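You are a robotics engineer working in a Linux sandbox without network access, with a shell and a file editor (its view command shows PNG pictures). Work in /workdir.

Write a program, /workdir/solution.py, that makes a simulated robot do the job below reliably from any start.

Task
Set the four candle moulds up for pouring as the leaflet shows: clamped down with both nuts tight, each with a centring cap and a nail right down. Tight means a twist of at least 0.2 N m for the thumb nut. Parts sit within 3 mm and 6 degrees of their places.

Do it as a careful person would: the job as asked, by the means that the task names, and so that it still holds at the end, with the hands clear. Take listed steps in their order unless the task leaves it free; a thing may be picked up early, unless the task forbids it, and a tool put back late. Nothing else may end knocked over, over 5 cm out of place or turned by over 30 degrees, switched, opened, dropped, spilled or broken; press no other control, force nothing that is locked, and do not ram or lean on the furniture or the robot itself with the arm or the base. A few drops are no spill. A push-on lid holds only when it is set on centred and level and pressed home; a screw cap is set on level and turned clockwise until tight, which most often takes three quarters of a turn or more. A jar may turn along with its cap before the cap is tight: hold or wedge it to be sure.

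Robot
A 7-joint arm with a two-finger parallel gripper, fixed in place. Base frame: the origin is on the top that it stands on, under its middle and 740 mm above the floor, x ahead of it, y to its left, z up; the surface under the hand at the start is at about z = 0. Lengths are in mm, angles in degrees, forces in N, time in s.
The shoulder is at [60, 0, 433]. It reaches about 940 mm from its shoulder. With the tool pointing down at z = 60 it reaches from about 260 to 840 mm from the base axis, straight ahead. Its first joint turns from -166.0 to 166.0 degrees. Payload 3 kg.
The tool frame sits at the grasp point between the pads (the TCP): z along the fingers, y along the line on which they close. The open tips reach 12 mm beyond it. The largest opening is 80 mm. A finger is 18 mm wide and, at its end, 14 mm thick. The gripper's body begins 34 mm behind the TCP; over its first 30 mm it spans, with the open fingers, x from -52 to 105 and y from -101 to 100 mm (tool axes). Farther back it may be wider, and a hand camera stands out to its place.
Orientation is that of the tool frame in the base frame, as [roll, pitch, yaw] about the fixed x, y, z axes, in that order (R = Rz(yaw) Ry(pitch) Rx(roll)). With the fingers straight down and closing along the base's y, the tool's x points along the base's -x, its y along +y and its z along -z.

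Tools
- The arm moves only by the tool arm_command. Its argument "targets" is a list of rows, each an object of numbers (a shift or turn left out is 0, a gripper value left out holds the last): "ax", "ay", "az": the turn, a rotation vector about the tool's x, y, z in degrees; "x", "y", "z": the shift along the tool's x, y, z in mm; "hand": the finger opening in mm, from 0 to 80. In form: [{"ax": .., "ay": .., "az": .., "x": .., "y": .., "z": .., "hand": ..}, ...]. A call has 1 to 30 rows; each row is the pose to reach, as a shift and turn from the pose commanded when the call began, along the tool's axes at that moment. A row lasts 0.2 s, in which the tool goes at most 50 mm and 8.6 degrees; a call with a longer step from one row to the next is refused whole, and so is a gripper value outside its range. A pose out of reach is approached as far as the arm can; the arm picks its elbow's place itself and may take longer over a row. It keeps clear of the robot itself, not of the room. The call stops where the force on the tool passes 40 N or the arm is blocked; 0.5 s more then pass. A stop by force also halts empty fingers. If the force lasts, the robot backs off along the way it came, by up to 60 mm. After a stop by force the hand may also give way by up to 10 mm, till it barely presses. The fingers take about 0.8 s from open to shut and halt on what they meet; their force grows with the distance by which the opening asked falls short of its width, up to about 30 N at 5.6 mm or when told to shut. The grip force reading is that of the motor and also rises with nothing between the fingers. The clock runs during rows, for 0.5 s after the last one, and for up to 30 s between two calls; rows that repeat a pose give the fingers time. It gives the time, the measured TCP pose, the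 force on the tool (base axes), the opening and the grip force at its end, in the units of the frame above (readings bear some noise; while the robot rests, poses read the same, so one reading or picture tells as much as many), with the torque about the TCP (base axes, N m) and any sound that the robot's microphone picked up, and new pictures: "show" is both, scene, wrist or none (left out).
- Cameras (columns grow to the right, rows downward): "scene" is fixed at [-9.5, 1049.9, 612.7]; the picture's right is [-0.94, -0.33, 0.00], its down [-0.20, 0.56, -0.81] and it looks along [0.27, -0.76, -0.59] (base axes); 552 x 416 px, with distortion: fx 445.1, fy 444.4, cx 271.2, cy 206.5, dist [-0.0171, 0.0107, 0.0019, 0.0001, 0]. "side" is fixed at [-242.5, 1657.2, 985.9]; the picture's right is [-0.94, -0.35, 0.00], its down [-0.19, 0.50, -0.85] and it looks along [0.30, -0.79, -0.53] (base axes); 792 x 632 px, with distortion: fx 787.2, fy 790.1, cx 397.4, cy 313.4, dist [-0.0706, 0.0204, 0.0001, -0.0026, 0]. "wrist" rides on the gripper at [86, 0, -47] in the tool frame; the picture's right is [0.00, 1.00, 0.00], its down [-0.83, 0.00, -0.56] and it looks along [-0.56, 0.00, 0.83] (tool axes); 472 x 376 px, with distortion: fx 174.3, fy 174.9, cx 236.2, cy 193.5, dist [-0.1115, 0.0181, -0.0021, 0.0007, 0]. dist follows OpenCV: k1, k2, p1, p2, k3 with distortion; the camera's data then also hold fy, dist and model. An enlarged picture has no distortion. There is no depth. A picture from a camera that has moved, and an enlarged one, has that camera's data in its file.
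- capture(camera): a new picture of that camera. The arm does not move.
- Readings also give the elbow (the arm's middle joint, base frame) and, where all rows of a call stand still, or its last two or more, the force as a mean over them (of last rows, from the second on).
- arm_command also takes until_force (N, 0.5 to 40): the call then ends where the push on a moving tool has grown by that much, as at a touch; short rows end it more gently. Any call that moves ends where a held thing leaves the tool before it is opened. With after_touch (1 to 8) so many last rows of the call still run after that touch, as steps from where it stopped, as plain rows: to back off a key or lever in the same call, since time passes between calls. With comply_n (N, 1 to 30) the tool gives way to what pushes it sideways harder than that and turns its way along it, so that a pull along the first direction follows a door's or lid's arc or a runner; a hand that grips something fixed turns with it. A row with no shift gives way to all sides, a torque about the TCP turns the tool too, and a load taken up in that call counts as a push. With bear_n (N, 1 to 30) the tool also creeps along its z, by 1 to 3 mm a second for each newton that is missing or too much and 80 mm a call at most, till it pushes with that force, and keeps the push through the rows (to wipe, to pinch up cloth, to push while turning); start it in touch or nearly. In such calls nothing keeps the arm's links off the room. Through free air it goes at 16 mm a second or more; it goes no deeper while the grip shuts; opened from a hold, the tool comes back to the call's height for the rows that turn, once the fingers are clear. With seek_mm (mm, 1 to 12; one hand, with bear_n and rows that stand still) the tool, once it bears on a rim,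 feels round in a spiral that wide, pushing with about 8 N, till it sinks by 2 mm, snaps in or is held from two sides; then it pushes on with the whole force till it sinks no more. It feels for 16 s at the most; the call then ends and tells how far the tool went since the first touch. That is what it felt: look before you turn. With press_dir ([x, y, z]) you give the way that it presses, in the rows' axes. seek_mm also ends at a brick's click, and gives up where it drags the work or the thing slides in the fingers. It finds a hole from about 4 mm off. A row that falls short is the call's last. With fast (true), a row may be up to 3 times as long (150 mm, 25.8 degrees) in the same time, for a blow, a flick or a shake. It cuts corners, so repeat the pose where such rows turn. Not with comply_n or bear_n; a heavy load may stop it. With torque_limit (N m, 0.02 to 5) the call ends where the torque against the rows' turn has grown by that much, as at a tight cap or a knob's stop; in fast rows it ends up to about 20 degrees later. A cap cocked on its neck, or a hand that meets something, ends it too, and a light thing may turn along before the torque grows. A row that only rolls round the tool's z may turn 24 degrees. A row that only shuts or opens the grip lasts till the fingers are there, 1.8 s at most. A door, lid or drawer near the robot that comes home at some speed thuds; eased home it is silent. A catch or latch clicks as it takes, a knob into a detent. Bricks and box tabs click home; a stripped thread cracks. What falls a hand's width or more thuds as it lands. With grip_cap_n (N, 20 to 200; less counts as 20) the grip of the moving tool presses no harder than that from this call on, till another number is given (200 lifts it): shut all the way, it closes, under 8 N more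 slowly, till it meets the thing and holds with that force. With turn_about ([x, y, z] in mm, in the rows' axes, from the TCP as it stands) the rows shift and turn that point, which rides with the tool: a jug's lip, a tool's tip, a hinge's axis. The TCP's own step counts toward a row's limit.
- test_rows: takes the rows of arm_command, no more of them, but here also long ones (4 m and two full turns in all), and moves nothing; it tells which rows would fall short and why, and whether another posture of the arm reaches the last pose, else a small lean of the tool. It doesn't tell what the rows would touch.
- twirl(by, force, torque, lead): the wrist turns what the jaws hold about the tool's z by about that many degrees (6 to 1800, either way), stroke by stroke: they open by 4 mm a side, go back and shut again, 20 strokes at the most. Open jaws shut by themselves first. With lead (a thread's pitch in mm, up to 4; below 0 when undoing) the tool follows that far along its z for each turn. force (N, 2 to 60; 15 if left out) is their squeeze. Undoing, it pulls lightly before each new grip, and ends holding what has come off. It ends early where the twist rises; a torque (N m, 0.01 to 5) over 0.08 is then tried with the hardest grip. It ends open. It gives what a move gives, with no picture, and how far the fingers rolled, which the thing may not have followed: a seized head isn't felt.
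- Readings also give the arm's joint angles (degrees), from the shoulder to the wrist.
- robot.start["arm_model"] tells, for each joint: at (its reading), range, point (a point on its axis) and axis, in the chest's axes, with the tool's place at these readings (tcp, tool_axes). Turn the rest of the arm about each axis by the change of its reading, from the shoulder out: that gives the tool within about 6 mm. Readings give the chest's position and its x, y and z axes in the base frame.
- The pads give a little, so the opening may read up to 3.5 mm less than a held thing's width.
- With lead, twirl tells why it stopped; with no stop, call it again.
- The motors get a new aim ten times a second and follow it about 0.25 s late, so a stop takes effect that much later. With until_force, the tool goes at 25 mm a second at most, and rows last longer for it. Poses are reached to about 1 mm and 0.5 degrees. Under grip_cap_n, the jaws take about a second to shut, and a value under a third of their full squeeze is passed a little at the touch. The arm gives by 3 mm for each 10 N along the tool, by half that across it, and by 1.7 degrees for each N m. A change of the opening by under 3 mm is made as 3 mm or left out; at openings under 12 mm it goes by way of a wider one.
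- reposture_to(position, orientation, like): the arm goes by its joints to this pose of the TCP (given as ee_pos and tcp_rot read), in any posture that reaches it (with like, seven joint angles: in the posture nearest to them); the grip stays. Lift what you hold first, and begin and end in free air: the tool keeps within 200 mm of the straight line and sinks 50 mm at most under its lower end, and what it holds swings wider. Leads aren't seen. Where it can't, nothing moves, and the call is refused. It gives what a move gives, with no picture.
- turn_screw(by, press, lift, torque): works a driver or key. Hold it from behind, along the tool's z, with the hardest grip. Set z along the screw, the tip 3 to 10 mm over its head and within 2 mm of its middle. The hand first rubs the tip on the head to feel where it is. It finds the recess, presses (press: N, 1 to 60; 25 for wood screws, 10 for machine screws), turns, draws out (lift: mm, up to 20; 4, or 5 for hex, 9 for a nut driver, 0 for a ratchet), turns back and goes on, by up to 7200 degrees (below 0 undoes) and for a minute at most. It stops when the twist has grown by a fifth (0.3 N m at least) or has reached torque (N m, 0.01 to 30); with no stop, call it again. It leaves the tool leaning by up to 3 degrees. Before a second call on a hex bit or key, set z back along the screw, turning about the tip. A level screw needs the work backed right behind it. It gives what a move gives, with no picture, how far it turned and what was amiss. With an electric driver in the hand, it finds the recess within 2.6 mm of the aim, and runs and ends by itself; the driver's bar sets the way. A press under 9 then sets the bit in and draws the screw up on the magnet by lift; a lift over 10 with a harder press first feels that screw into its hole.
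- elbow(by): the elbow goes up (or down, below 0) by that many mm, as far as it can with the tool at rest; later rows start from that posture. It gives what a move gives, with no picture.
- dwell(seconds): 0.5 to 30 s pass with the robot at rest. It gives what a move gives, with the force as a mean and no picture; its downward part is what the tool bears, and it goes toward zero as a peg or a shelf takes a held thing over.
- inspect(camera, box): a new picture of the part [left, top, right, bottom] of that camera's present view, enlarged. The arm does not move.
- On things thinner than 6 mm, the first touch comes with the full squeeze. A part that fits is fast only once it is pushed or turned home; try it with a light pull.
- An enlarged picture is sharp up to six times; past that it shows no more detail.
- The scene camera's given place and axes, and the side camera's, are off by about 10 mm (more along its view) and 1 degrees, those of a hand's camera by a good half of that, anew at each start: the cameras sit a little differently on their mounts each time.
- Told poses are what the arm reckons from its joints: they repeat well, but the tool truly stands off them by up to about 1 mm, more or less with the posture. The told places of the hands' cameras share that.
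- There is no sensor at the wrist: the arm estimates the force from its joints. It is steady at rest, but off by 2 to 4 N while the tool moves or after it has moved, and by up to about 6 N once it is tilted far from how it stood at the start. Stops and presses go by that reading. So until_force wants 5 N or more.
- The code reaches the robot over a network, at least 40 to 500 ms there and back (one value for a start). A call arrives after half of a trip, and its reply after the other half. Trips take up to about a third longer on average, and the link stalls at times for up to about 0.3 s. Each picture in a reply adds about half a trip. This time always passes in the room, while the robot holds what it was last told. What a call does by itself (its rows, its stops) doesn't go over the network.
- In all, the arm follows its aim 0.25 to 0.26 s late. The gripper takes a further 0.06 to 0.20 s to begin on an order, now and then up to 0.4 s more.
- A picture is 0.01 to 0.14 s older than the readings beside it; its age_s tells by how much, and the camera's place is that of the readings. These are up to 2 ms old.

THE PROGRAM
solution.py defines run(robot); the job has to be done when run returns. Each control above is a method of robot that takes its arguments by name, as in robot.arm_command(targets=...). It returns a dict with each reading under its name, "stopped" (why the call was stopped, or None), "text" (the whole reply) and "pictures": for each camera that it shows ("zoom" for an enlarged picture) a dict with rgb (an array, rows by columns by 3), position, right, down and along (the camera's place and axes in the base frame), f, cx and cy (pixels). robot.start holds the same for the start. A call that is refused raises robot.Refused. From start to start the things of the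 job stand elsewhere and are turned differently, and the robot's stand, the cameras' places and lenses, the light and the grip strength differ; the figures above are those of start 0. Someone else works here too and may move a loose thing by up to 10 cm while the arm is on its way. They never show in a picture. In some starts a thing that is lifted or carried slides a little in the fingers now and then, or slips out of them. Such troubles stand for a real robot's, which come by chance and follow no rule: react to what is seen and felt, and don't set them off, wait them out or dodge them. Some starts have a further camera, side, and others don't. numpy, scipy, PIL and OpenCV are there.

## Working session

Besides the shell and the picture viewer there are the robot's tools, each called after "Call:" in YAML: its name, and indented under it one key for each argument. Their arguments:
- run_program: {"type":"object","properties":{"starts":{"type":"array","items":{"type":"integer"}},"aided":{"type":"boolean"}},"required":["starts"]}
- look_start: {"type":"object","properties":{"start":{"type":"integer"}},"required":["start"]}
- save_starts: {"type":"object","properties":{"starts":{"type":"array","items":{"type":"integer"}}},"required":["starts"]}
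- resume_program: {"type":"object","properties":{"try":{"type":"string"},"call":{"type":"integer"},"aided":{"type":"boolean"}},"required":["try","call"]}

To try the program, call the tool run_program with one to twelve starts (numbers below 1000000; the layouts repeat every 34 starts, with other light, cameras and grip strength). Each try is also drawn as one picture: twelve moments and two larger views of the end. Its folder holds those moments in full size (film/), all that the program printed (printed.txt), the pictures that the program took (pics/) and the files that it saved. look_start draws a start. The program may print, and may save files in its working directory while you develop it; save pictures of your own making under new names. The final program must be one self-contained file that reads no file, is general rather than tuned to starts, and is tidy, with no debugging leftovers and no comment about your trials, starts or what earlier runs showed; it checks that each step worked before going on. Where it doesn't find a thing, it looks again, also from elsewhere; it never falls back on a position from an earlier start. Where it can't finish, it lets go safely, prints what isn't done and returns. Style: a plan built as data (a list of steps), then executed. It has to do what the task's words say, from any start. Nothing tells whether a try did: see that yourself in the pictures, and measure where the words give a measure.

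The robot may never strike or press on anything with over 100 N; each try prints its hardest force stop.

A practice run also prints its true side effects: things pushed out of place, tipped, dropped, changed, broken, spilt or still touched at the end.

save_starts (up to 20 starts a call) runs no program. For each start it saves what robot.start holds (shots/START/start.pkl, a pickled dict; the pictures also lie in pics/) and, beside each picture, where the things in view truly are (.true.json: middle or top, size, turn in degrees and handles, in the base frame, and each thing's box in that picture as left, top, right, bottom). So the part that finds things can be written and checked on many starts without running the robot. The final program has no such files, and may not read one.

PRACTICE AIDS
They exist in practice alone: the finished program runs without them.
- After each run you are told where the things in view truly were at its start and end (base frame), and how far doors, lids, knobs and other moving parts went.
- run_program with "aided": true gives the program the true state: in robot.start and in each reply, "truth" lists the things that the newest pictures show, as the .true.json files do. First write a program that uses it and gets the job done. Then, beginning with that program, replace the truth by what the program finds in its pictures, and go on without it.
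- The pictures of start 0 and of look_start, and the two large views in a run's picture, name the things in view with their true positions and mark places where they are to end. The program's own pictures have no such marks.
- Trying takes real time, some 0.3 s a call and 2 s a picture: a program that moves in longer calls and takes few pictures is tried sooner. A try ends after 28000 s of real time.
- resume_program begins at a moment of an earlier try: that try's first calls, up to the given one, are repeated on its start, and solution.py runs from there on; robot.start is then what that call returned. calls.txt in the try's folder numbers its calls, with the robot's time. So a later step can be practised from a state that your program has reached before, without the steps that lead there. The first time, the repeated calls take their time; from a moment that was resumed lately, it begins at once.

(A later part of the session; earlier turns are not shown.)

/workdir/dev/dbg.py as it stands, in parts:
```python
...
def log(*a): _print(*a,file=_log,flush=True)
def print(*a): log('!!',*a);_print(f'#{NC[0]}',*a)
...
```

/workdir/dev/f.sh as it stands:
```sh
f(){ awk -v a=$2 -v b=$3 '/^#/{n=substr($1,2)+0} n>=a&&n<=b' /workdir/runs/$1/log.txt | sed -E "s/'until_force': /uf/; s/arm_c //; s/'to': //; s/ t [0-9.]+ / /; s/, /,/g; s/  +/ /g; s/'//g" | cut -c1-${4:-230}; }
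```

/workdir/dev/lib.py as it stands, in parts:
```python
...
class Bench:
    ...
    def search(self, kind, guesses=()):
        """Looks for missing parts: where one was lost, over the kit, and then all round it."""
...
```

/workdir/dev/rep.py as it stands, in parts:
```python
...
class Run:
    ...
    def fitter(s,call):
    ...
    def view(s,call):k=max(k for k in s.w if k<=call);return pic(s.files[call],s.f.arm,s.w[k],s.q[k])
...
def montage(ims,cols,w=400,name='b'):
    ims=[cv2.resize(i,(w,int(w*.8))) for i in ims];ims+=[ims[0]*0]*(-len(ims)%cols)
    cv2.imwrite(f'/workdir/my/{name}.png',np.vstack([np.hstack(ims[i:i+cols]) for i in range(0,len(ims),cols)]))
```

```bash
cd /workdir && . dev/f.sh; f 031_start300 624 660 190 | grep -v "^#.*repos" | head -50; grep -A22 "== fit cap 1" runs/031_start300/log.txt | grep let_go; ls runs/031_start300/pics | wc -l; ls runs/031_start300/pics | tail -4
```

```text
#624 {uf7,[27,0,72,0,0,0]} [332.7,8.7,166.8] F [-0.1,0.1,-1.5] w 3.6 31.9 [7,2,-5,165,0,34,-180] stopped in row 10: touch 
#625 {uf15,[20,-1,53,0,0,0]} [333.1,9.2,166.3] F [-0.6,0.1,-0.1] w 3.6 31.7 [7,2,-5,164,0,34,-180] stopped in row 4: touch 
#626 {uf15,[20,0,53,0,0,0]} [333.3,9.0,165.8] F [0.4,1.4,-1.7] w 3.6 32.2 [7,2,-5,164,0,34,-180] stopped in row 4: touch 
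#627 {uf15,[19,-1,52,0,0,0]} [333.7,8.8,165.3] F [-0.3,1.3,-1.7] w 3.6 31.4 [7,3,-5,164,0,34,-180] stopped in row 4: touch 
#628 {[-12,0,-32,0,0,0]} [332.1,9.1,199.7] F [-1.8,1.9,-2.8] w 3.6 32.0 [7,-6,-5,165,-2,41,-179] 
 sight_load #629 0.67 [ 0.4 0.2 -0. 0.1 -1. 0. ] [318. 7.5 109.4 -1. -0. -72.4]
 sight_assembly #629 0.78 n443 [-0. -0.7 -0.6 0. 0. 0.1] [372.1 10.7 -0.6 0. 0. 47.7]
#630 {uf9,[4,-1,13,0,1,0]} [331.7,10.1,186.8] F [-1.1,0.5,0.3] w 3.6 32.0 [7,-3,-5,166,-1,37,-180] 
#631 {uf7,[26,0,73,0,0,0]} [331.4,9.2,166.2] F [-1.5,0.4,0.4] w 3.6 31.9 [7,2,-5,166,0,32,-180] stopped in row 10: touch 
#632 {uf15,[20,0,53,0,0,0]} [331.4,8.8,165.4] F [-0.6,0.4,0.5] w 3.6 32.5 [7,2,-5,166,0,32,-180] stopped in row 4: touch 
#633 {uf15,[19,-1,52,0,0,0]} [331.9,9.1,165.1] F [-0.9,0.2,-0.1] w 3.6 31.9 [7,2,-5,165,0,32,-180] stopped in row 4: touch 
#634 {uf15,[19,0,52,0,0,0]} [332.2,8.9,164.6] F [-2.3,0.2,-0.7] w 3.6 32.5 [7,2,-5,165,0,32,-181] stopped in row 4: touch 
#635 {[-12,0,-33,0,0,0]} [331.2,8.9,200.1] F [-1.4,0.5,-1.7] w 3.6 32.6 [7,-7,-5,166,-1,39,-180] 
 sight_load #636 0.68 [ 0. -0.4 -0.2 -0. -0.6 -0. ] [318.1 8.8 109.4 -0.2 0.4 -72.8]
 sight_assembly #636 0.78 n442 [-0.3 0.4 -0.4 0. 0. 0.1] [372.4 11.1 -0.4 0. 0. 47.8]
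#637 {uf9,[5,0,11,0,0,-1]} [333.0,9.6,186.7] F [-2.6,-0.8,-0.1] w 3.6 31.8 [7,-3,-5,166,-2,36,-179] 
#638 {uf7,[25,0,73,0,0,0]} [332.5,9.6,166.0] F [-1.9,1.2,-0.2] w 3.6 32.5 [7,2,-5,166,-1,32,-180] stopped in row 10: touch 
#639 {uf15,[19,0,52,0,0,0]} [332.8,9.5,165.6] F [-2.4,1.7,-0.3] w 3.6 32.3 [7,2,-5,166,-1,32,-180] stopped in row 4: touch 
#640 {uf15,[19,0,52,1,0,0]} [333.0,9.3,165.4] F [-0.7,1.5,0.4] w 3.6 32.5 [7,2,-4,166,-1,32,-180] stopped in row 4: touch 
#641 {uf15,[18,0,52,1,0,0]} [333.7,9.1,165.0] F [-0.8,0.8,-1.3] w 3.6 32.0 [7,2,-4,165,-1,32,-180] stopped in row 4: touch 
#642 {[-11,0,-33,0,0,0]} [333.2,9.4,199.9] F [-0.7,1.5,-1.8] w 3.6 32.5 [6,-6,-5,166,-2,39,-179] 
 sight_load #643 0.67 [-4.7 0.3 0.9 -0.1 -3.9 -0. ] [319.4 7.8 111. -3.8 0.7 -71.8]
 sight_assembly #643 0.76 n447 [ 0.7 0.9 0. 0. 0. -0.3] [373.5 10.4 0. 0. 0. 47.4]
#644 {uf9,[-4,0,2,0,4,1]} [328.3,9.0,200.0] F [-0.3,2.0,-2.3] w 3.6 31.6 [6,-9,-5,170,-2,34,-179] 
 sight_load #645 0.68 [-3.2 -0.4 -0.1 0.1 -2.4 0. ] [319.9 8.6 110.6 -2.4 0.6 -72.6]
 sight_assembly #645 0.76 n453 [-0.5 -0.7 -0.3 0. 0. -0.3] [372.7 10.4 -0.3 0. 0. 47.2]
#646 {uf9,[-4,0,1,0,2,0]} [324.0,8.8,199.1] F [-0.3,0.0,-0.9] w 3.6 32.4 [6,-11,-5,172,-2,31,-179] 
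 sight_load #647 0.66 [-0.6 0. -0. -0.1 -0.4 0. ] [320. 9. 109.4 0. 0.2 -72.9]
 sight_assembly #647 0.76 n454 [ 0.1 0.2 -0.3 0. 0. 0.2] [372.8 10.6 -0.3 0. 0. 47.4]
#648 {uf9,[2,0,13,0,0,0]} [323.1,8.8,186.0] F [0.7,1.4,0.0] w 3.6 32.0 [6,-7,-5,172,-1,27,-179] 
#649 {uf7,[16,0,75,0,0,0]} [323.1,9.1,109.8] F [-2.0,-1.6,-0.5] w 3.6 32.3 [5,14,-2,168,5,10,-183] 
#650 {[0,0,0,0,0,0,14]} [323.1,9.0,109.7] F [-1.9,0.8,-0.8] w 13.4 0.0 [5,14,-2,168,5,10,-183] 
#651 {[-10,0,-44,0,0,0]} [322.3,9.1,154.6] F [-2.7,0.8,-4.4] w 13.4 0.1 [7,2,-4,171,1,19,-180] 
 let_go #652 0.71 [-1.1 0.2 -0.8 -0.8 1.3 0. ] [318.3 7.9 13.2 -1.5 -0.4 -72.6]
== fit nail 2 #652 [310144,122584] cpu 406
 grasp squar nail [578. 191. 59.] tilt 1 120 13s (lean 1,[0.0,0.0,89.5,-180.0,0.0,120.0],3.7,0.0,2.2)
#654 {[0,0,0,0,0,0,17]} [577.8,191.8,143.6] F [-1.3,-0.5,-1.4] w 16.5 0.0 [21,30,-1,126,-2,24,-143] 
 sight #655 0.76 [ 2. 0.1 0. -0.1 0.2 0. ] [ 580.2 190.3 9. 1. -0.5 -135. ]
#656 {uf9,[2,-1,45,0,0,0]} [580.1,192.6,98.3] F [0.1,0.5,0.3] w 16.5 0.0 [22,37,-2,123,-1,20,-143] 
#657 {[0,0,0,0,0,0,0]} [580.0,192.5,98.3] F [-0.6,0.0,0.3] w 3.7 31.8 [22,37,-2,123,-1,20,-143] 
#658 {[1,1,-119,0,0,0]} [579.5,192.5,216.9] F [-0.3,0.7,-2.5] w 3.7 32.2 [21,20,0,127,-2,33,-143] 
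 sight_load #659 0.82 [ 1.2 0.2 -0.1 -0. -1.3 -0. ] [ 576.7 191.5 127.6 -0.1 -1.1 -135. ]
 sight_load #661 0.72 [ 0.2 -0.1 0.2 -0.1 0.1 -0. ] [373.9 -42.2 128. 0.3 0.1 152.4]
 sight_assembly #661 0.75 n1627 [-0.2 -0.2 0.2 0. 0. 0.2] [372.9 10.7 0.2 0. 0. 47.6]
   let_go #525 0.81 [-0.3  0.3 -0.   0.4  0.3 -1.2] [ 320.8    9.2   71.2   -0.5    0.1 -133.9]
366
778_zoom.json
778_zoom.png
780_zoom.json
780_zoom.png
```

```bash
cd /workdir && cat src/s4_vision.py; cat dev/rep.py
```

```text
# ------------------------------------------------------------------------------------------ vision

DIRECTIONS = 16
GRAIN = 0.19  # Maps of distances count in steps of this many pixels, so that each takes one byte.


class Camera:
    """A lens, with the errors of its mount and of the joints that carry it."""

    def __init__(self, picture):
        self.matrix = np.array([[picture["f"], 0, picture["cx"] - 0.5],
                                [0, picture.get("fy", picture["f"]), picture["cy"] - 0.5],
                                [0, 0, 1]])
        self.distortion = np.array(picture.get("dist", np.zeros(5)), float)
        self.size = np.array(picture["rgb"].shape[1::-1])
        self.reset()

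    def reset(self):
        self.error, self.joint_errors = np.eye(4), (0,) * 7

    def box_round(self, points):
        """The part of the picture that holds these points, given in the camera's frame."""
        slopes = points[:, :2] / np.maximum(points[:, 2:], 1)
        slopes *= np.minimum(1, 2 / np.maximum(norm(slopes, axis=1, keepdims=True), 1e-9))
        pixels = cv2.projectPoints(np.c_[slopes, np.ones(len(slopes))], np.zeros(3), np.zeros(3),
                                   self.matrix, self.distortion)[0][:, 0]
        low, high = np.clip([pixels.min(0), pixels.max(0)], 0, self.size)
        size = np.maximum(high - low, self.size / 6)
        low = np.clip((low + high - size) / 2, 0, self.size - size)
        return [int(v) for v in np.r_[low, low + size]]


def told_pose(picture):
    axes = np.array([picture["right"], picture["down"], picture["along"]]).T
    return pose(Rotation.from_matrix(axes).as_matrix(), picture["position"])


def visible_edges(group, eye, screens=(), most=None):
    """The points and directions of the group's edges that nothing hides from the eye."""
    points, tangents = [], []
    for body in group:
        p, t = body.shape.edges(apply(inv(body.T), eye))
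        points.append(apply(body.T, p))
        tangents.append(t @ body.T[:3, :3].T)
    points, tangents = np.vstack(points), np.vstack(tangents)
    keep = np.arange(0, len(points), max(1, len(points) // most) if most else 1)
    for body in [*group, *screens]:
        local = inv(body.T)
        keep = keep[~body.shape.hides(apply(local, points[keep]), apply(local, eye))]
    return points[keep], tangents[keep]


def peaks(rated, places, apart, most):
    """The indices of the best rated places, no two of them nearer than apart."""
    rated, found = np.array(rated, float), []
    while len(found) < most and np.isfinite(rated).any():
        found.append(rated.argmax())
        rated[norm(places - places[found[-1]], axis=1) < apart] = -np.inf
    return found


def distances_to(masks):
    maps = (cv2.distanceTransform(np.uint8(mask == 0), cv2.DIST_L2, 3) for mask in masks)
    return np.array([np.uint8(np.minimum(layer, 255 * GRAIN) / GRAIN + 0.5) for layer in maps])


class View:
    """A picture without distortion, with the bodies (the hand) that stood in front of the lens."""

    def __init__(self, picture, camera, joints, screens):
        lens = Camera(picture)
        self.rgb = np.ascontiguousarray(picture["rgb"], np.uint8)
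        if lens.distortion.any():
            self.rgb = cv2.undistort(self.rgb, lens.matrix, lens.distortion)
        self.matrix, self.size, self.screens = lens.matrix, lens.size, screens
        self.told, self.camera, self.joints = told_pose(picture), camera, tuple(joints)
        self.smooth = cv2.GaussianBlur(self.rgb.astype(np.float32), (0, 0), 0.8)

    @property
    def T(self):
        return deviation(self.joints, self.camera.joint_errors) @ self.told @ self.camera.error

    @property
    def eye(self):
        return self.T[:3, 3]

    @cached_property
    def edge_distance(self):
        """For each direction and pixel, how far the nearest edge of that direction is."""
        tones = 32 * np.sqrt(self.smooth + 30)
        gx, gy = (cv2.Scharr(tones, cv2.CV_32F, *order) for order in ((1, 0), (0, 1)))
        xx, xy, yy = (gx * gx).mean(2), (gx * gy).mean(2), (gy * gy).mean(2)
        across, strength = np.arctan2(2 * xy, xx - yy) / 2, np.sqrt(xx + yy)
        least = max(50, 4 * np.percentile(strength, 25))
        edges = cv2.Canny((strength * np.cos(across)).astype(np.int16),
                          (strength * np.sin(across)).astype(np.int16), least, 1.6 * least,
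                          L2gradient=True) > 0
        sector = (across / np.pi + 0.5) * DIRECTIONS
        return distances_to(edges & (abs(wrapped(sector - k, DIRECTIONS)) < 1.4)
                            for k in range(DIRECTIONS))

    def without(self, bodies):
        """This view less the edges that these bodies account for."""
        points, tangents = self.edges_of(bodies)
        ends = points[:, None] + tangents[:, None] * [[-3], [3]]
        strokes = np.int32(np.rint(self.project(ends)[0]))
        sectors, masks = self.sectors(points, tangents), np.uint8(self.edge_distance == 0)
        for k, mask in enumerate(masks):
            alike = abs(wrapped(sectors - k, DIRECTIONS)) < 3
            cv2.polylines(mask, list(strokes[alike]), False, 0, 4)
        view = copy(self)
        view.edge_distance = distances_to(masks)
        return view

    def project(self, points):
        """Pixels of these points, and the pixels per mm there."""
        T = self.T
        q = (points - T[:3, 3]) @ (T[:3, :3] @ self.matrix.T)
        depth = np.maximum(q[..., 2], 1e-3)
        return q[..., :2] / depth[..., None], self.matrix[0, 0] / depth

    def shows(self, pixels, margin=3):
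        return ((pixels >= margin) & (pixels < self.size - 1 - margin)).all(-1)

    def slopes(self, points, tangents):
        return unit(self.project(points + 0.1 * tangents)[0] - self.project(points)[0])

    def edges_of(self, group, others=(), most=None):
        """The points and directions of the group's edges that can be seen in this view."""
        points, tangents = visible_edges(group, self.eye, [*self.screens, *others], most)
        shown = self.shows(self.project(points)[0])
        return points[shown], tangents[shown]

    def sectors(self, points, tangents):
        dx, dy = np.moveaxis(self.slopes(points, tangents), -1, 0)
        return np.rint(np.arctan2(dy, dx) / np.pi * DIRECTIONS).astype(int) % DIRECTIONS

    def agreement(self, points, tangents, slack):
        """For each point, from 0 to 1, whether an edge of its direction lies within slack mm."""
        pixels, scale = self.project(points)
        column, row = np.moveaxis(np.rint(np.clip(pixels, 0, self.size - 1)).astype(int), -1, 0)
        gap = GRAIN * self.edge_distance[self.sectors(points, tangents), row, column]
        return np.maximum(1 - (gap / (1.8 + slack * scale)) ** 2, 0) * self.shows(pixels)

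    def rewards(self, slack):
        """For each direction and pixel, how much nearer than by chance an edge lies."""
        table = np.float32(np.maximum(1 - (GRAIN * np.arange(256) / slack) ** 2, 0))
        maps = np.array([table[layer] for layer in self.edge_distance])
        for layer in maps:
            layer -= 0.7 * cv2.blur(layer, (int(10 * slack),) * 2)
        maps[:, [0, -1]] = maps[:, :, [0, -1]] = 0
        return maps

    def scan(self, group, rests, spots, step, rated):
        """Raises rated, for each rest and spot, to how well the group's edges fit there."""
        pixels, scale = self.project(spots)
        shown = self.shows(pixels)
        if not shown.any():
            return
        maps = self.rewards(1.5 + 0.7 * step * np.median(scale[shown]))
        to_pixels = self.T[:3, :3] @ self.matrix.T
        tiles = (spots - spots[shown].min(0)) // (40 * step)
        for tile in np.unique(tiles[shown], axis=0):
            here = np.flatnonzero(shown & (tiles == tile).all(1))
            middle = spots[here].mean(0)
            shifts = np.float32((spots[here] - middle) @ to_pixels).T[:, None]
            for k, rest in enumerate(rests):
                bodies = [body.moved(at(*middle) @ rest) for body in group]
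                points, tangents = visible_edges(bodies, self.eye, most=140)
                u, v, depth = np.float32((points - self.eye) @ to_pixels).T[..., None] + shifts
                column, row = (np.int32(np.clip(a / np.maximum(depth, 1) + 0.5, 0, int(n) - 1))
                               for a, n in zip((u, v), self.size))
                fits = maps[self.sectors(points, tangents)[:, None], row, column].mean(0)
                rated[k, here] = np.maximum(rated[k, here], fits)

    def snap(self, points, tangents, reach):
        """The picture's edges within reach mm of these: the points, pixels, normals and scales."""
        pixels, scale = self.project(points)
        normals = self.slopes(points, tangents)[:, ::-1] * [1, -1]
        reach = np.minimum(1.5 + reach * scale, 30)
        steps = spread(np.ceil(reach.max()) + 1, 0.5)
        lines = (pixels[:, None] + normals[:, None] * steps[:, None]).astype(np.float32)
        profile = cv2.remap(self.smooth, lines, None, cv2.INTER_CUBIC,
                            borderMode=cv2.BORDER_REPLICATE)
        slope, steps = norm(profile[:, 2:] - profile[:, :-2], axis=2), steps[2:-2]
        a, b, c = slope[:, :-2], slope[:, 1:-1], slope[:, 2:]
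        nearness = np.maximum(1 - (steps / (1.2 * reach[:, None])) ** 2, 0)
        merit = ((b >= a) & (b > c) & (b > 4)) * np.sqrt(b) * nearness
        best = np.arange(len(points)), merit.argmax(1)
        a, b, c, found = a[best], b[best], c[best], merit[best] > 0
        offset = steps[best[1]] + 0.25 * (a - c) / np.minimum(a - 2 * b + c, -1e-6)
        pixels = pixels + normals * offset[:, None]
        return points[found], pixels[found], normals[found], scale[found]


def ratings(views, group, changes, slack, others=(), most=None):
    """For each of these changes of the group's pose, the share of its edges that are seen there."""
    total, count = np.zeros(len(changes)), 0
    turns = changes[:, :3, :3].transpose(0, 2, 1)
    for view in views:
        points, tangents = view.edges_of(group, others, most)
        count += len(points)
        for first in range(0, len(changes), 200) if len(points) else ():
            batch = slice(first, first + 200)
            moved = points @ turns[batch] + changes[batch, None, :3, 3]
            total[batch] += view.agreement(moved, tangents @ turns[batch], slack).sum(1)
    return total / (count + 6)


def support(views, group, others=()):
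    return ratings(views, group, np.eye(4)[None], 0.2, others)[0]


def refine(views, group, frame, play, reach, others=()):
    """The change of the group's pose that lays its edges on the pictures'.

    play tells how far it is likely to be off along and about the frame's axes; 0 holds it fixed.
    """
    play, x = np.asarray(play, float), np.zeros(6)
    reaches = np.geomspace(max(reach, 0.3), 0.3, 4 + int(reach))
    for reach in [*reaches, 0.25]:
        change = frame @ motion(x * play) @ inv(frame)
        origin, axes = (change @ frame)[:3, 3], frame[:3, :3]
        rows, misses = [np.zeros((0, 6))], [np.zeros(0)]
        for view in views:
            points, tangents = view.edges_of([body.moved(change) for body in group], others)
            if len(points):
                points, pixels, normals, scale = view.snap(points, tangents, reach)
                normals = normals / (0.4 + 0.35 * reach * scale[:, None])
                here = view.project(points)[0]
                shifts = [*axes.T, *(np.radians(np.cross(a, points - origin)) for a in axes.T)]
                rows.append(np.transpose([((view.project(points + 0.01 * s)[0] - here)
                                           * normals).sum(1) for s in shifts]) * 100 * play)
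                misses.append(((pixels - here) * normals).sum(1))
        rows, misses, step = np.vstack(rows), np.concatenate(misses), np.zeros(6)
        trust = 30 / max(len(misses), 30)
        for _ in range(6):
            weighted = rows.T * trust / (1 + (misses - rows @ step) ** 2)
            step = np.linalg.solve(weighted @ rows + np.eye(6), weighted @ misses - x)
        x += step
    return frame @ motion(x * play) @ inv(frame)


def locate(views, group, frame, spans, play, others=(), step=1.5, tries=3):
    """The best change within spans (along and about the frame's axes), and its support."""
    size = max(norm(body.middle - frame[:3, 3]) + 0.7 * body.shape.radius for body in group)
    steps = [step] * 3 + [np.degrees(step / size)] * 3
    offsets = grid(*[spread(span, s) for span, s in zip(spans, steps)])
    changes = frame @ motion(offsets) @ inv(frame)
    rated = ratings(views, group, changes, 0.7 * step, others, most=250)
    results = []
    for start in changes[peaks(rated, offsets / steps, 1.9, tries)]:
        moved = [body.moved(start) for body in group]
        change = refine(views, moved, start @ frame, play, step, others) @ start
        results.append((change, support(views, [body.moved(change) for body in group], others)))
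    return max(results, key=lambda result: result[1])


def best_fits(rated, rests, spots, step, most):
    """The ratings and poses that stand out in a scan."""
    best, rated = rated.argmax(0), rated.max(0)
    places = np.c_[spots / step, 4 * np.array(rests)[best, :3, 2]]
    return [(rated[k], at(*spots[k]) @ rests[best[k]])
            for k in peaks(rated, places, 4, most) if rated[k] > 0]


def sightings(views, group, rests, spots, step, others=(), most=8, rise=0):
    """The likeliest poses of the group in these rests near these spots, best supported first.

    rise tells how far above or below the spots it may be.
    """
    found, total = [], np.zeros((len(rests), len(spots)), np.float16)
    for eye, tiles in groupby(views if rests else (), lambda view: tuple(view.eye.round())):
        scan = np.zeros_like(total)
        for view in tiles:
            view.scan(group, rests, spots, step, scan)
        found += [(*fit, eye) for fit in best_fits(scan, rests, spots, step, most)]
        total += scan
    if len({eye for *_, eye in found}) > 1:
        found += [(1 + rating, T, found[-1][2])
                  for rating, T in best_fits(total, rests, spots, step, most // 2)]
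        most += most // 2
    if not found:
        return []
    rated, poses, eyes = map(np.array, zip(*found))
    middles = np.array([apply(T, group[0].shape.middle) for T in poses])
    turn = min(np.degrees(step / group[0].shape.radius), 8)
    results = []
    for k in peaks(rated, np.c_[middles / step, 4 * poses[:, :3, 2]], 3, most):
        slides = motion(np.outer(spread(rise, step), np.r_[unit(eyes[k] - middles[k]), 0, 0, 0]))
        shares = ratings(views, [body.moved(poses[k]) for body in group], slides, step, most=100)
        slide = slides[shares.argmax()]
        T = slide @ poses[k]
        tip = turn * (1 < tilt_of(T) < 179)
        spans = [step, step, step * (tip > 0), 0, 0, turn]
        play = [step, step, 1 + (rise + tip) / 2, tip, tip, turn]
        change, share = locate(views, [body.moved(T) for body in group], slide @ at(*middles[k]),
                               spans, play, others, step / 2, tries=1)
        results.append((share, change @ T))
    return sorted(results, key=lambda result: -result[0])


def calibrate(camera, plate, sights, others):
    """Fits the camera's errors and the plate's place together.

    sights are views of the plate from all sides, each with the pose at which it shows the plate.
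    """
    rounds = [(1.5, "soft_l1"), *((reach, "cauchy") for reach in (3, 2, 1.5, 1, 0.6, 0.4, 0.3))]
    for reach, loss in rounds:
        start, matches = plate.T, []
        for view, T in sights:
            points, tangents = view.edges_of([Body(plate.shape, T)], others)
            if len(points):
                points, pixels, normals, scale = view.snap(points, tangents, reach)
                weights = normals / (0.3 + 0.3 * reach * scale[:, None])
                matches.append((view, apply(inv(T), points), pixels, weights))

        def misses(x):
            camera.error, camera.joint_errors = motion(x[:6]), (*x[6:12], 0)
            plate.T = start @ at(x[12], x[13], 0, x[14])
            return np.concatenate(
                [((view.project(apply(plate.T, points))[0] - pixels) * weights).sum(1)
                 for view, points, pixels, weights in matches]
                + [x[:12] / np.repeat([30, 3, 0.5, 0.5], 3)] * 100)

        guess = np.r_[motion_of(camera.error), camera.joint_errors[:6], 0, 0, 0]
        misses(least_squares(misses, guess, loss=loss, max_nfev=12).x)
        sights = [(view, plate.T) for view, _ in sights]
from off import *
import lib,os,re
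class Run:
    def __init__(s,name):
        s.dir=f'/workdir/runs/{name}';s.k=int(name.split('start')[1]);d=f'/workdir/my/keep/{s.k}'
        d=d if os.path.isdir(d) else s.dir+'/pics'
        fs=sorted((f for f in glob.glob(d+'/*.png') if '/000_' not in f),key=lambda f:int(os.path.basename(f).split('_')[0]))
        n=[int(l.split()[0]) for l in open(s.dir+'/calls.txt') if 'inspect' in l or 'capture' in l]
        for k in re.findall(r'#(\d+) REFUSED',open(s.dir+'/log.txt').read()):n=[x+(x>=int(k)) for x in n]
        assert len(n)==len(fs),(len(n),len(fs));s.files=dict(zip(n,fs))
        s.states=pickle.load(open(s.dir+'/states.pkl','rb'));s.w={0:80};s.q={0:(0,)*7}
        for l in open(s.dir+'/log.txt'):
            m=re.match(r'#(\d+) .* w (\S+) \S+ \[([-0-9, ]+)\]',l)
            if m:s.w[int(m[1])]=float(m[2]);s.q[int(m[1])]=eval(m[3])
    def fitter(s,call):
        S=[x for x in s.states if x['call']<=call][-1];f=Fitter(Rob(s.k));b=f.bench
        def un(x):
            if not x:return x
            n,T=x
            if not isinstance(n,str):return Body(Shape(n[0],*[Prism(p['z0'],p['z1'],p['size'],p['centre'],p['holes']) for p in n[1]]),T)
            sh=getattr(lib,n);k=[k for k in KINDS if k.shape is sh]
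            return Part(k[0],T) if k else Body(sh,T)
        b.plate=un(S['plate']);b.fitted={k:un(v) for k,v in S['fitted'].items()}
        for k in('boards','fences','loose'):setattr(b,k,[un(x) for x in S[k]])
        f.arm.camera.error=S['error'];f.arm.camera.joint_errors=S.get('je',(0,)*7);s.f=f;return f
    def view(s,call):k=max(k for k in s.w if k<=call);return pic(s.files[call],s.f.arm,s.w[k],s.q[k])
    def last(s,call,n):return [s.view(c) for c in [c for c in s.files if c<=call][-n:]]
def montage(ims,cols,w=400,name='b'):
    ims=[cv2.resize(i,(w,int(w*.8))) for i in ims];ims+=[ims[0]*0]*(-len(ims)%cols)
    cv2.imwrite(f'/workdir/my/{name}.png',np.vstack([np.hstack(ims[i:i+cols]) for i in range(0,len(ims),cols)]))
```

```bash
cd /workdir && cat > dev/a3.py <<'E'
import glob,re,sys
for f in sorted(glob.glob('/workdir/runs/03[0-9]*/log.txt')+glob.glob('/workdir/runs/028*/log.txt')):
    out=[];on=False
    for l in open(f):
        if l.startswith('=='):
            on='fit nail' in l
            if on:out.append('|')
        elif on:
            if 'grasp squar' in l and 'lean' in l:out.append('L'+re.search(r'lean (\d+)',l)[1])
            if l.startswith('   sight #'):out.append('s%.1f'%float(re.findall(r'\[([^\]]*)\]',l)[0].split()[0]))
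            if 'sight_load' in l:out.append('%+.1f'%float(re.findall(r'\[([^\]]*)\]',l)[0].split()[4]))
            if "'until_force': 7" in l and 'touch' in l:out.append('STOP')
    print(f.split('/')[3][9:],' '.join(out)[:260])
E
python3 dev/a3.py
```

```text
204 | L0 s0.5 +0.2 +0.8 -1.0 | L0 s-0.1 +0.4 -0.4 +1.0 | L0 s0.0 -0.0 +0.1 -0.8 | L0 s-0.0 -0.1 +1.4 -0.7
206 | L14 s-0.1 -2.2 +1.2 +0.4 | L7 s-0.1 -1.9 +2.0 -1.1 STOP +2.3 -0.2 | L0 s-0.3 -1.4 +1.3 -0.5 | L0 s-0.1 -0.2 +0.3 +0.4
207 | L14 s-0.1 -0.6 +0.1 +0.0 | L0 s-0.6 -0.0 -0.7 +0.5 | L0 s-0.3 -0.3 +1.3 -0.9 | L0 s-0.8 +0.2 +0.4 -0.7
210 | L24 s-0.0 -1.2 -0.0 +0.0 | L7 s-0.4 -1.2 -0.6 +1.1 | L2 s-1.3 -0.5 -0.8 -0.3 | L0 s-0.5 -0.3 +0.4 +0.2
215 | L34 s1.9 +0.5 -0.1 +0.3 | L14 s2.7 +1.7 -0.0 -0.1 | L13 s3.0 +1.0 +0.3 -0.3 | L7 s3.1 +1.7 +0.1 -1.0
216 | L14 s0.2 +0.6 +0.9 -0.6 | L7 s0.4 +0.5 +0.9 -1.2 | L1 s0.1 -0.7 -0.7 +0.6 | L0 s-0.0 +0.3 +1.3 +0.8
217 | L14 s-0.9 -0.8 +0.2 +0.7 | L1 s-1.1 -0.8 +0.4 +1.4 | L0 s-0.5 -0.5 +1.3 -1.2 | L0 s-0.6 -1.2 +0.7 +0.1
219 
220 | L14 s-0.8 -0.2 -0.6 +0.6 | L6 s-1.0 +0.3 -0.2 +0.9 | L0 s-0.3 -1.8 +0.3 -0.0 | L0 s-0.4 +0.3 -0.1 +0.2
221 | L34 s-0.1 -0.5 +0.2 +0.2 | L23 s-0.6 -0.5 -0.2 -0.1 | L14 s0.2 -0.4 +1.0 -0.5 | L7 s0.1 -0.4 +0.6 -0.3
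231 | L14 s0.1 +3.0 +0.7 +0.4 | L1 s-0.3 +0.8 -0.7 -0.3 | L0 s-0.1 -0.4 +1.2 -0.1 | L0 s-0.0 -0.2 +0.1 +0.2
233 | L0 s0.2 -0.3 -0.1 -0.1 | L0 s0.2 -0.7 +0.2 +0.1 | L0 s0.3 -0.9 +0.6 +0.6 | L0 s0.1 -0.8 +0.0 +0.3
273 | L0 s-0.3 +0.2 -0.5 +0.9 | L1 s0.1 +0.4 -0.0 -0.9 | L0 s-0.3 -0.4 +0.4 +0.4 | L0 s-0.1 -0.1 +0.3 +1.1
276 | L0 s-0.6 -0.4 -0.0 -0.2 | L0 s-0.5 -1.5 +0.2 +1.2 | L1 s-1.0 -1.0 +1.8 -0.0 | L1 s-0.9 +0.6 -0.7 -0.2
277 | L0 s-1.1 +0.2 +0.8 +0.2 | L1 s-0.6 +1.0 -0.1 +0.5 | L0 s-0.9 -1.7 +0.2 +0.1 | L0 s-1.1 -1.5 +0.8 -0.6
279 | L14 s0.5 -0.8 +0.7 -0.5 | L0 s-0.0 -0.7 +0.8 +0.0 | L1 s-0.1 +0.9 -0.9 +0.8 | L0 s0.1 -0.4 -0.1 +1.0
280 | L7 s-1.0 -0.0 +0.5 +0.2 | L0 s-0.8 +0.6 +0.7 +1.6 | L0 s-0.5 -0.7 -0.2 +0.0 | L1 s-1.1 -0.1 +0.9 -0.1
281 | L24 s0.1 -1.0 +0.5 -0.4 | L7 s-0.3 -0.6 +0.1 +1.0 | L6 s-0.1 +0.3 -0.0 +0.6 | L0 s-0.3 -0.5 +0.8 +0.6
282 | L14 s-0.9 -1.3 +0.6 +2.3 -0.1 | L1 s-0.7 -0.5 +0.9 +1.0 | L1 s-0.5 -0.1 +2.2 -1.6 | L0 s-0.5 -0.3 -0.5 +1.1
286 | L24 s-0.1 -0.9 +0.7 -0.5 | L14 s-0.1 -1.6 +0.9 -0.1 | L13 s1.4 +0.3 +0.1 -0.3 | L0 s0.7 -0.1 -0.0 -0.1
290 | L13 s-1.2 -0.7 +0.6 -0.0 | L1 s-0.9 -0.7 +0.4 +0.1 | L0 s-0.4 -1.3 +0.4 +1.1 | L0 s-0.5 +0.4 -0.3 +0.5
291 | L14 s-0.3 -1.3 +1.1 -0.4 | L1 s-0.7 +0.4 -0.1 +0.7 | L0 s-0.4 -1.0 +1.4 +0.9 | L0 s-0.5 -0.4 +0.3 +0.2
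292 | L14 s0.0 -0.4 +0.3 +2.6 -0.5 | L1 s-0.2 -0.2 -0.3 +0.5 | L0 s0.7 +2.5 -0.5 +0.1 | L0 s0.0 +1.2 -0.6 -0.2
293 | L14 s0.3 -2.0 +2.8 -0.4 | L0 s0.3 -1.0 +0.8 -0.4 | L1 s-0.5 +0.5 -1.3 -0.4 | L0 s-0.2 -0.6 -0.1 +0.4
289 | L33 s-0.4 -0.4 +0.3 -0.0 | L13 s-0.5 -0.5 +0.6 +0.4 | L14 s-0.9 -0.8 +0.6 +0.5 | L7 s-0.5 -0.9 +0.8 -0.6
294 | L14 s-0.1 -0.8 +0.6 -0.0 | L6 s-0.9 +0.3 -0.7 +0.2 | L0 s-0.3 -1.0 +0.2 -0.8 | L0 s-0.7 -0.1 -0.5 +0.4
295 | L14 s0.5 -0.7 +0.5 +0.4 | L7 s0.3 -1.1 +1.0 +0.2 | L1 s-0.0 +0.3 +0.6 -0.6 | L0 s0.2 -1.2 +0.5 +1.2
296 | L14 s-0.3 -0.6 +0.3 +0.2 | L0 s-0.2 +0.7 +0.1 +0.3 | L2 s-0.4 +1.3 +0.6 -0.4 | L0 s-0.6 +0.0 -0.1 +0.9
297 | L24 s-0.6 -1.0 +0.4 -0.1 | L13 s-0.2 -0.5 +0.5 -0.5 | L14 s-0.4 -1.2 -0.0 +0.3 | L0 s-0.0 -1.0 +0.2 +0.0
298 | L0 s-0.3 +0.7 +0.1 +1.3 | L0 s-0.0 +0.6 -0.2 -0.4 | L1 s-0.2 +0.7 -0.5 -0.3 | L0 s-0.1 +0.7 -0.9 +1.0
300 | L14 s0.8 +0.3 +0.5 +3.2 +1.7 STOP -1.0 STOP -0.6 STOP -3.9 -2.4 -0.4 | L1 s2.0 -1.3 +0.1 +0.6 | L0 s1.3 +1.0 -0.3 +0.0 | L0 s1.2 +0.3 -0.0 +1.0
302 | L0 s0.4 -0.4 +0.4 -1.4 | L1 s0.3 +0.3 +0.9 -0.6 | L0 s0.4 +1.1 +1.0 -0.3 | L0 s-0.2 -0.1 +0.6 -0.1
303 | L24 s-0.5 -0.7 -0.0 +0.1 | L14 s-0.2 -0.5 +1.0 -0.8 | L7 s-0.1 -0.6 -0.1 +1.0 | L0 s-0.2 -0.5 +0.1 +0.7
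304 | L13 s0.2 -1.0 +0.2 +0.2 | L13 s0.6 +0.4 -0.3 +0.0 | L6 s0.3 +1.8 +1.3 -0.7 +1.1 | L0 s0.3 -0.8 +0.7 +0.7
305 | L14 s-0.1 -0.3 +0.9 +0.1 | L0 s0.0 +0.7 +0.7 -0.9 | L0 s-0.5 -0.8 -0.5 -0.2 | L0 s0.5 -0.0 -0.2 +0.8
314 | L7 s1.4 -0.0 L7 s-0.6 +0.3 -0.6 +2.1 | L0 s-0.7 +2.0 +0.6 -0.6 | L0 s-0.4 +0.0 +0.9 +0.5 | L23 s0.6 -3.5 +46.8 -1.5 +0.1 STOP -2.1 +0.3 STOP +2.3 STOP -0.2 STOP -0.4 STOP -1.8 STOP L1 s-6.4 L8 s0.4 -1.2 +0.1 +0.8
```

```bash
cd /workdir && export OMP_NUM_THREADS=1 OPENBLAS_NUM_THREADS=1 && mkdir -p my/keep && for s in 300 314 298; do cp -r runs/031_start$s/pics my/keep/$s; done; cat > dev/a4.py <<'E'
from rep import *
r=Run('031_start300');f=r.fitter(607)
montage([r.view(c).rgb[:,:,::-1].copy() for c in (611,615,617,619,643,647)],3,520)
E
python3 dev/a4.py
```

```text
(no output)
```

View /workdir/my/b.png

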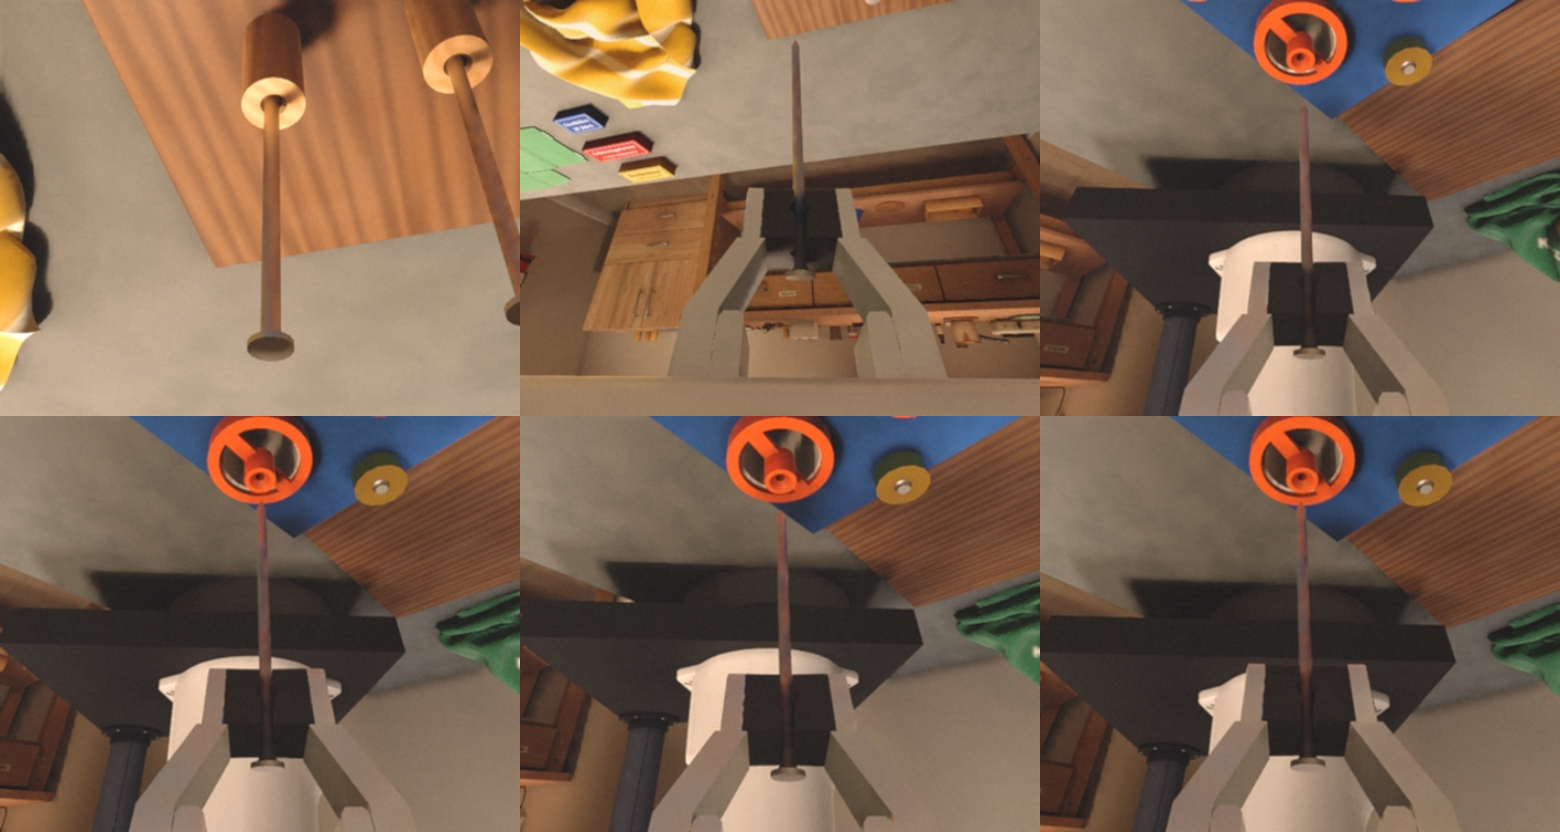

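```bash
cd /workdir && . dev/f.sh; grep -n "^==" runs/031_start314/log.txt | tail -11 | cut -c1-60; awk '/== fit nail 4/,/== press nail 1/' runs/031_start314/log.txt | grep -v "^#.*repos\|until_force': 15" | sed -E "s/'until_force': /uf/; s/arm_c //; s/'to': //; s/ t [0-9.]+ / /; s/, /,/g; s/  +/ /g; s/'//g" | cut -c1-170 | head -110
```

```text
632:== fit cap 3 #582 ['319228', '210316'] cpu 548
653:== fit cap 4 #599 ['319228', '210316'] cpu 560
673:== fit nail 1 #615 ['319228', '210316'] cpu 570
831:== fit nail 2 #871 ['326192', '241404'] cpu 1705
851:== fit nail 3 #887 ['326192', '241404'] cpu 1720
871:== fit nail 4 #903 ['326192', '241404'] cpu 1730
970:== press nail 1 home #1002 ['326192', '241404'] cpu 1886
977:== press nail 2 home #1008 ['326192', '241404'] cpu 1888
983:== press nail 3 home #1013 ['326192', '241404'] cpu 1891
989:== press nail 4 home #1018 ['326192', '241404'] cpu 1893
995:== check the set-up #1023 ['326192', '241404'] cpu 1894
== fit nail 4 #903 [326192,241404] cpu 1730
 grasp squar nail [391. 564. 12.] tilt 88 120 2s (lean 23,[-12.2,-0.0,84.5,180.0,65.0,-180.0],3.7,0.0,8.5)
#905 {[0,0,0,0,0,0,17]} [425.6,560.9,143.0] F [0.1,0.4,0.9] w 16.6 0.0 [51,51,1,84,22,60,45] 
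 sight #906 0.64 [ 0.6 1.1 -0. 0. 0.1 0.4] [342.4 570.5 10.7 -0.2 88.8 -6. ]
#907 {uf9,[-50,-1,108,0,0,0]} [427.8,559.8,23.9] F [-0.3,-1.0,3.6] w 16.6 0.1 [51,66,2,74,22,54,43] 
#908 {[0,0,0,0,0,0,0]} [428.0,560.2,23.8] F [-0.4,-0.3,4.2] w 2.3 27.0 [51,66,2,74,22,54,43] 
#909 {[48,0,-109,0,0,0]} [427.7,559.9,142.6] F [-1.3,1.3,-0.4] w 2.3 27.4 [51,51,2,84,21,60,46] 
 sight_load #910 0.59 [-0.4 -0.3 -2.3 -0.2 -3.5 -0. ] [340.8 570.6 125. -1.7 85.1 -7.5]
 sight_load #910 0.51 [ -2.3 0.6 -11.4 -0.7 46.8 0.3] [348.4 570.1 195.8 179.4 44.7 174.1]
#911 {[2,0,-4,0,0,0]} [427.8,560.3,146.4] F [-1.3,0.9,0.2] w 2.3 26.9 [51,50,2,84,21,60,46] 
 sight_load #913 0.69 [ 0.7 0.2 -0.4 -0.6 -1.5 -0. ] [ 272.7 346.6 129.6 -0.9 -1.7 -162.4]
 sight_assembly #913 0.68 n1420 [-0.2 -1.2 0.8 0. 0. 0. ] [241.9 307.2 0.8 0. 0. 92.8]
#914 {uf9,[16,1,8,0,2,1]} [289.6,347.7,196.9] F [-0.7,0.8,-0.5] w 2.3 26.5 [32,34,14,114,18,88,-160] 
 sight_load #915 0.74 [-1.7 0.5 -1.5 -0.1 0.1 -0. ] [ 278.7 346.5 109.3 -0.2 0. -162.1]
 sight_assembly #915 0.67 n1362 [0. 0.7 0.3 0. 0. 0.2] [242.2 306.4 0.3 0. 0. 92.9]
#916 {uf9,[10,0,8,0,0,0]} [288.2,346.6,185.0] F [-1.3,0.9,-1.1] w 2.3 26.3 [32,36,14,114,17,87,-160] 
#917 {uf7,[63,-1,36,0,0,0]} [288.4,347.3,179.7] F [-1.0,2.6,-0.5] w 2.3 26.6 [32,36,14,114,17,86,-160] stopped in row 5: touch 
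#918 {[-16,0,-9,0,0,0]} [287.7,346.7,197.3] F [-1.2,1.4,-1.5] w 2.3 27.0 [32,34,14,115,17,88,-159] 
 sight_load #919 0.70 [-2.9 0.3 -0.8 -0. -2.1 -0. ] [ 276.4 345.1 109.2 -0.2 -2.2 -162.1]
 sight_assembly #919 0.68 n1366 [ 0.3 -0. 0.9 0. 0. -0.2] [241.8 306.5 0.9 0. 0. 92.8]
#920 {uf9,[-3,0,2,0,2,0]} [284.7,346.1,198.7] F [-1.9,1.0,-1.0] w 2.3 26.7 [32,32,14,116,17,86,-159] 
 sight_load #921 0.70 [ 0.9 -0.2 1.2 -0. 0.3 -0. ] [ 276.2 345. 111.4 0.2 0.2 -162.1]
 sight_assembly #921 0.63 n1395 [-0.5 -1. 0.7 0. 0. 0.2] [242.1 307.4 0.7 0. 0. 93. ]
#922 {uf9,[13,-1,6,0,0,0]} [285.8,347.0,184.9] F [-1.8,-0.6,-0.8] w 2.3 27.0 [32,34,14,116,17,84,-159] 
#923 {uf7,[62,-1,38,0,0,0]} [286.0,347.3,179.4] F [-3.6,0.1,-0.3] w 2.3 26.7 [32,35,14,115,16,84,-159] stopped in row 4: touch 
#924 {[-16,0,-10,0,0,0]} [285.3,346.8,197.9] F [-2.9,0.1,-0.9] w 2.3 27.1 [32,33,15,116,17,86,-159] 
 sight_load #925 0.68 [ 1.6 -0.1 1.2 0.1 2.3 -0. ] [ 278.4 345.9 111.7 0.4 2.3 -161.7]
 sight_assembly #925 0.68 n1389 [ 0.3 0.6 0.9 0. 0. -0. ] [242. 306.7 0.9 0. 0. 92.9]
#926 {uf9,[13,1,6,1,-2,0]} [287.8,346.0,183.6] F [-2.7,-0.5,-1.3] w 2.3 27.3 [31,36,15,114,17,86,-159] 
#927 {uf7,[64,-1,36,0,0,0]} [288.4,346.5,179.7] F [-1.9,1.1,-0.5] w 2.3 27.3 [31,37,15,114,16,87,-159] stopped in row 4: touch 
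#928 {[-15,0,-8,0,0,0]} [288.0,346.4,196.8] F [-2.1,1.1,-0.9] w 2.3 27.2 [31,35,15,114,17,88,-159] 
 sight_load #929 0.69 [ 1.1 0.1 -0.5 -0.1 -0.2 -0. ] [ 275.9 344.5 110.6 0. -0.4 -162.2]
 sight_assembly #929 0.68 n1365 [-0.1 0.2 1.1 0. 0. -0. ] [242.2 306.6 1.1 0. 0. 92.9]
#930 {uf9,[11,-1,6,0,0,0]} [287.9,346.9,183.7] F [-1.9,-0.4,-2.2] w 2.3 27.6 [31,36,15,114,16,86,-159] 
#931 {uf7,[63,-1,36,0,0,0]} [288.1,347.6,179.7] F [-0.5,0.6,-0.6] w 2.3 26.9 [31,37,15,114,16,86,-159] stopped in row 4: touch 
#932 {[-15,0,-9,0,0,0]} [287.0,347.1,197.4] F [-1.0,2.4,-1.4] w 2.3 27.4 [30,34,16,115,17,88,-159] 
 sight_load #933 0.73 [-1.8 0. -1.6 0.3 -0.4 0. ] [ 276.9 345.5 109.6 0.2 -0.3 -162.1]
 sight_assembly #933 0.68 n1367 [ 0.2 0.2 0.9 0. 0. -0.2] [241.9 306.5 0.9 0. 0. 92.8]
#934 {uf9,[9,0,7,0,0,0]} [286.4,346.3,185.1] F [-1.2,1.3,-0.9] w 2.3 26.9 [30,36,16,115,16,86,-159] 
#935 {uf7,[63,-1,36,0,0,0]} [286.1,346.5,179.5] F [-1.7,2.7,0.6] w 2.3 27.2 [30,36,16,115,16,85,-159] stopped in row 5: touch 
#936 {[-17,0,-10,0,0,0]} [286.5,346.5,199.1] F [-1.2,0.4,-1.3] w 2.3 26.7 [30,34,16,115,16,87,-159] 
 sight_load #937 0.73 [-1. -0.1 -1.6 -0.2 -1.8 -0. ] [ 275.1 345.2 109.9 -0.2 -1.7 -162.2]
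 sight_assembly #937 0.69 n1378 [ 0.4 -0.2 0.4 0. 0. -0.1] [241.4 306.6 0.4 0. 0. 92.7]
#938 {uf9,[10,1,7,0,2,0]} [285.3,345.1,187.0] F [-1.5,-0.3,-0.2] w 2.3 26.6 [30,34,16,116,16,84,-159] 
#939 {uf7,[62,-1,38,0,0,0]} [285.7,345.9,179.5] F [-2.6,-0.8,-0.6] w 2.3 26.9 [30,35,16,116,16,84,-159] stopped in row 5: touch 
#943 {[0,0,0,0,0,0,12]} [288.4,346.3,127.7] F [-3.2,2.0,-0.9] w 12.4 0.1 [30,43,16,113,14,79,-159] 
#944 {[-38,1,-23,0,0,0]} [287.6,346.0,172.7] F [-1.6,1.1,-0.1] w 12.4 0.1 [28,36,18,115,15,83,-158] 
 let_go #945 0.61 [ 4.8 1.8 6. -0.2 1.6 -0. ] [ 280. 346.9 20.1 -0.3 -1.6 -162.3]
 grasp squar nail [281. 347. 70.] tilt 1 120 6s (lean 1,[0.0,-0.0,89.5,-180.0,0.0,-150.0],3.7,0.0,1.3)
#946 {[-24,1,-14,0,0,0]} [287.1,345.3,200.6] F [-0.7,-0.1,-1.5] w 12.4 0.1 [28,33,19,116,16,85,-158] 
#949 {[0,0,0,0,0,0,17]} [282.4,347.4,154.3] F [1.2,-0.1,1.7] w 16.4 0.0 [51,15,6,152,-1,14,-170] 
 sight #950 0.39 [-6.4 -7.9 -0. -0.4 -0.8 0. ] [ 274.4 338.6 20. 0.3 -0.9 -162.3]
#951 {[0,0,0,0,0,0,80]} [282.4,347.4,154.3] F [1.1,-0.1,1.7] w 79.6 0.1 [51,15,6,152,-1,14,-170] 
 sightings PLATE 7s 0.69 [242 306] 92; 0.33 [245 232] 92; 0.31 [239 379] 92;
 sightings RACK 1s 0.75 [317 573] -90; 0.58 [317 619] -90; 0.52 [317 565] -90;
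 sightings BOARD 1s 0.75 [321 53] 90; 0.66 [321 23] 90; 0.66 [321 -11] 90;
!! fit nail 4: the nail isnt where it was
 cand nail #973 8 0 2s 0.50 [279 346 72] 1; 0.20 [269 551 53] 1;
 cand nail #973 8 9 86s 0.55 [226 467 12] 88; 0.58 [275 346 76] 6; 0.31 [330 527 23] 74; 0.46 [475 367 19] 66; 0.31 [192 354 111] 18;
 cand nail #979 3 9 13s 0.40 [227 467 12] 88; 0.21 [251 481 60] 44;
 cand nail #985 3 9 16s 0.86 [287 348 77] 8; 0.25 [296 335 111] 160;
 grasp squar nail [287. 348. 77.] tilt 8 120 11s (lean 8,[0.0,0.0,89.5,180.0,0.0,163.5],3.7,0.0,1.3)
#987 {[0,0,0,0,0,0,17]} [282.2,346.1,161.9] F [2.5,1.4,1.4] w 16.8 0.2 [70,14,-14,155,-21,6,-84] 
 sight #988 0.81 [ 0.4 -0.2 -0. -0.1 0. 2.1] [ 294.6 349. 27.6 -1.8 7.8 -179.8]
#989 {uf9,[-4,5,45,0,0,-2]} [283.5,345.0,115.3] F [0.2,0.9,0.7] w 16.8 0.0 [70,24,-15,153,-23,-1,-84] 
#990 {[0,0,0,0,0,0,0]} [283.5,345.1,115.4] F [0.2,1.1,1.0] w 3.8 27.0 [70,24,-15,153,-23,-1,-84] 
#991 {[12,-7,-100,0,0,0]} [283.1,344.6,216.0] F [1.3,1.0,0.6] w 3.8 27.3 [65,2,-9,157,-19,16,-90] 
 sight_load #992 0.74 [ 0.7 0. -3.2 -0.2 -1.2 -0. ] [ 292.4 349.9 124.6 -2.3 6.4 -179.9]
#993 {[0,0,-3,0,0,0]} [283.3,344.7,219.1] F [0.7,1.6,0.7] w 3.8 26.8 [65,2,-9,157,-18,16,-90] 
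 sight_load #995 0.78 [ 1.8 -0. -1.1 0.2 0.1 -0. ] [274.3 346.2 127.8 0.1 -0.3 167.6]
 sight_assembly #995 0.70 n1391 [ 0.3 -0.2 -1. 0. 0. 0. ] [241.8 305.7 -1. 0. 0. 92.6]
#996 {uf9,[2,1,19,0,0,0]} [280.0,341.0,202.1] F [0.0,1.3,0.5] w 3.6 26.7 [64,5,-7,155,-1,20,-92] 
 sight_load #997 0.80 [ 1.8 -0. -0.6 0.1 0.8 -0. ] [276.3 343.8 108.4 0.4 0.5 167.7]
 sight_assembly #997 0.70 n1329 [ 0.1 0.3 -0.6 0. 0. -0.2] [241.5 305.6 -0.6 0. 0. 92.4]
#998 {uf9,[2,0,12,0,-1,0]} [280.7,340.3,189.5] F [1.1,-0.3,-0.5] w 3.6 26.8 [64,7,-6,155,1,18,-94] 
#999 {uf7,[-1,0,77,0,0,0]} [280.9,340.6,113.4] F [-0.1,-0.6,1.1] w 3.6 27.3 [62,22,-3,152,7,6,-98] 
#1000 {[0,0,0,0,0,0,14]} [280.9,340.6,113.3] F [0.8,-0.8,1.0] w 13.4 0.1 [62,22,-3,152,7,6,-98] 
#1001 {[0,0,-45,0,0,0]} [281.0,340.6,158.4] F [1.7,1.0,-0.2] w 13.4 0.0 [64,13,-6,154,4,13,-96] 
 let_go #1002 0.83 [ 1.6 -0.5 0.8 0.1 1. -0. ] [277.7 343.6 14.8 0.2 -1. 167.4]
== press nail 1 home #1002 [326192,241404] cpu 1886
```

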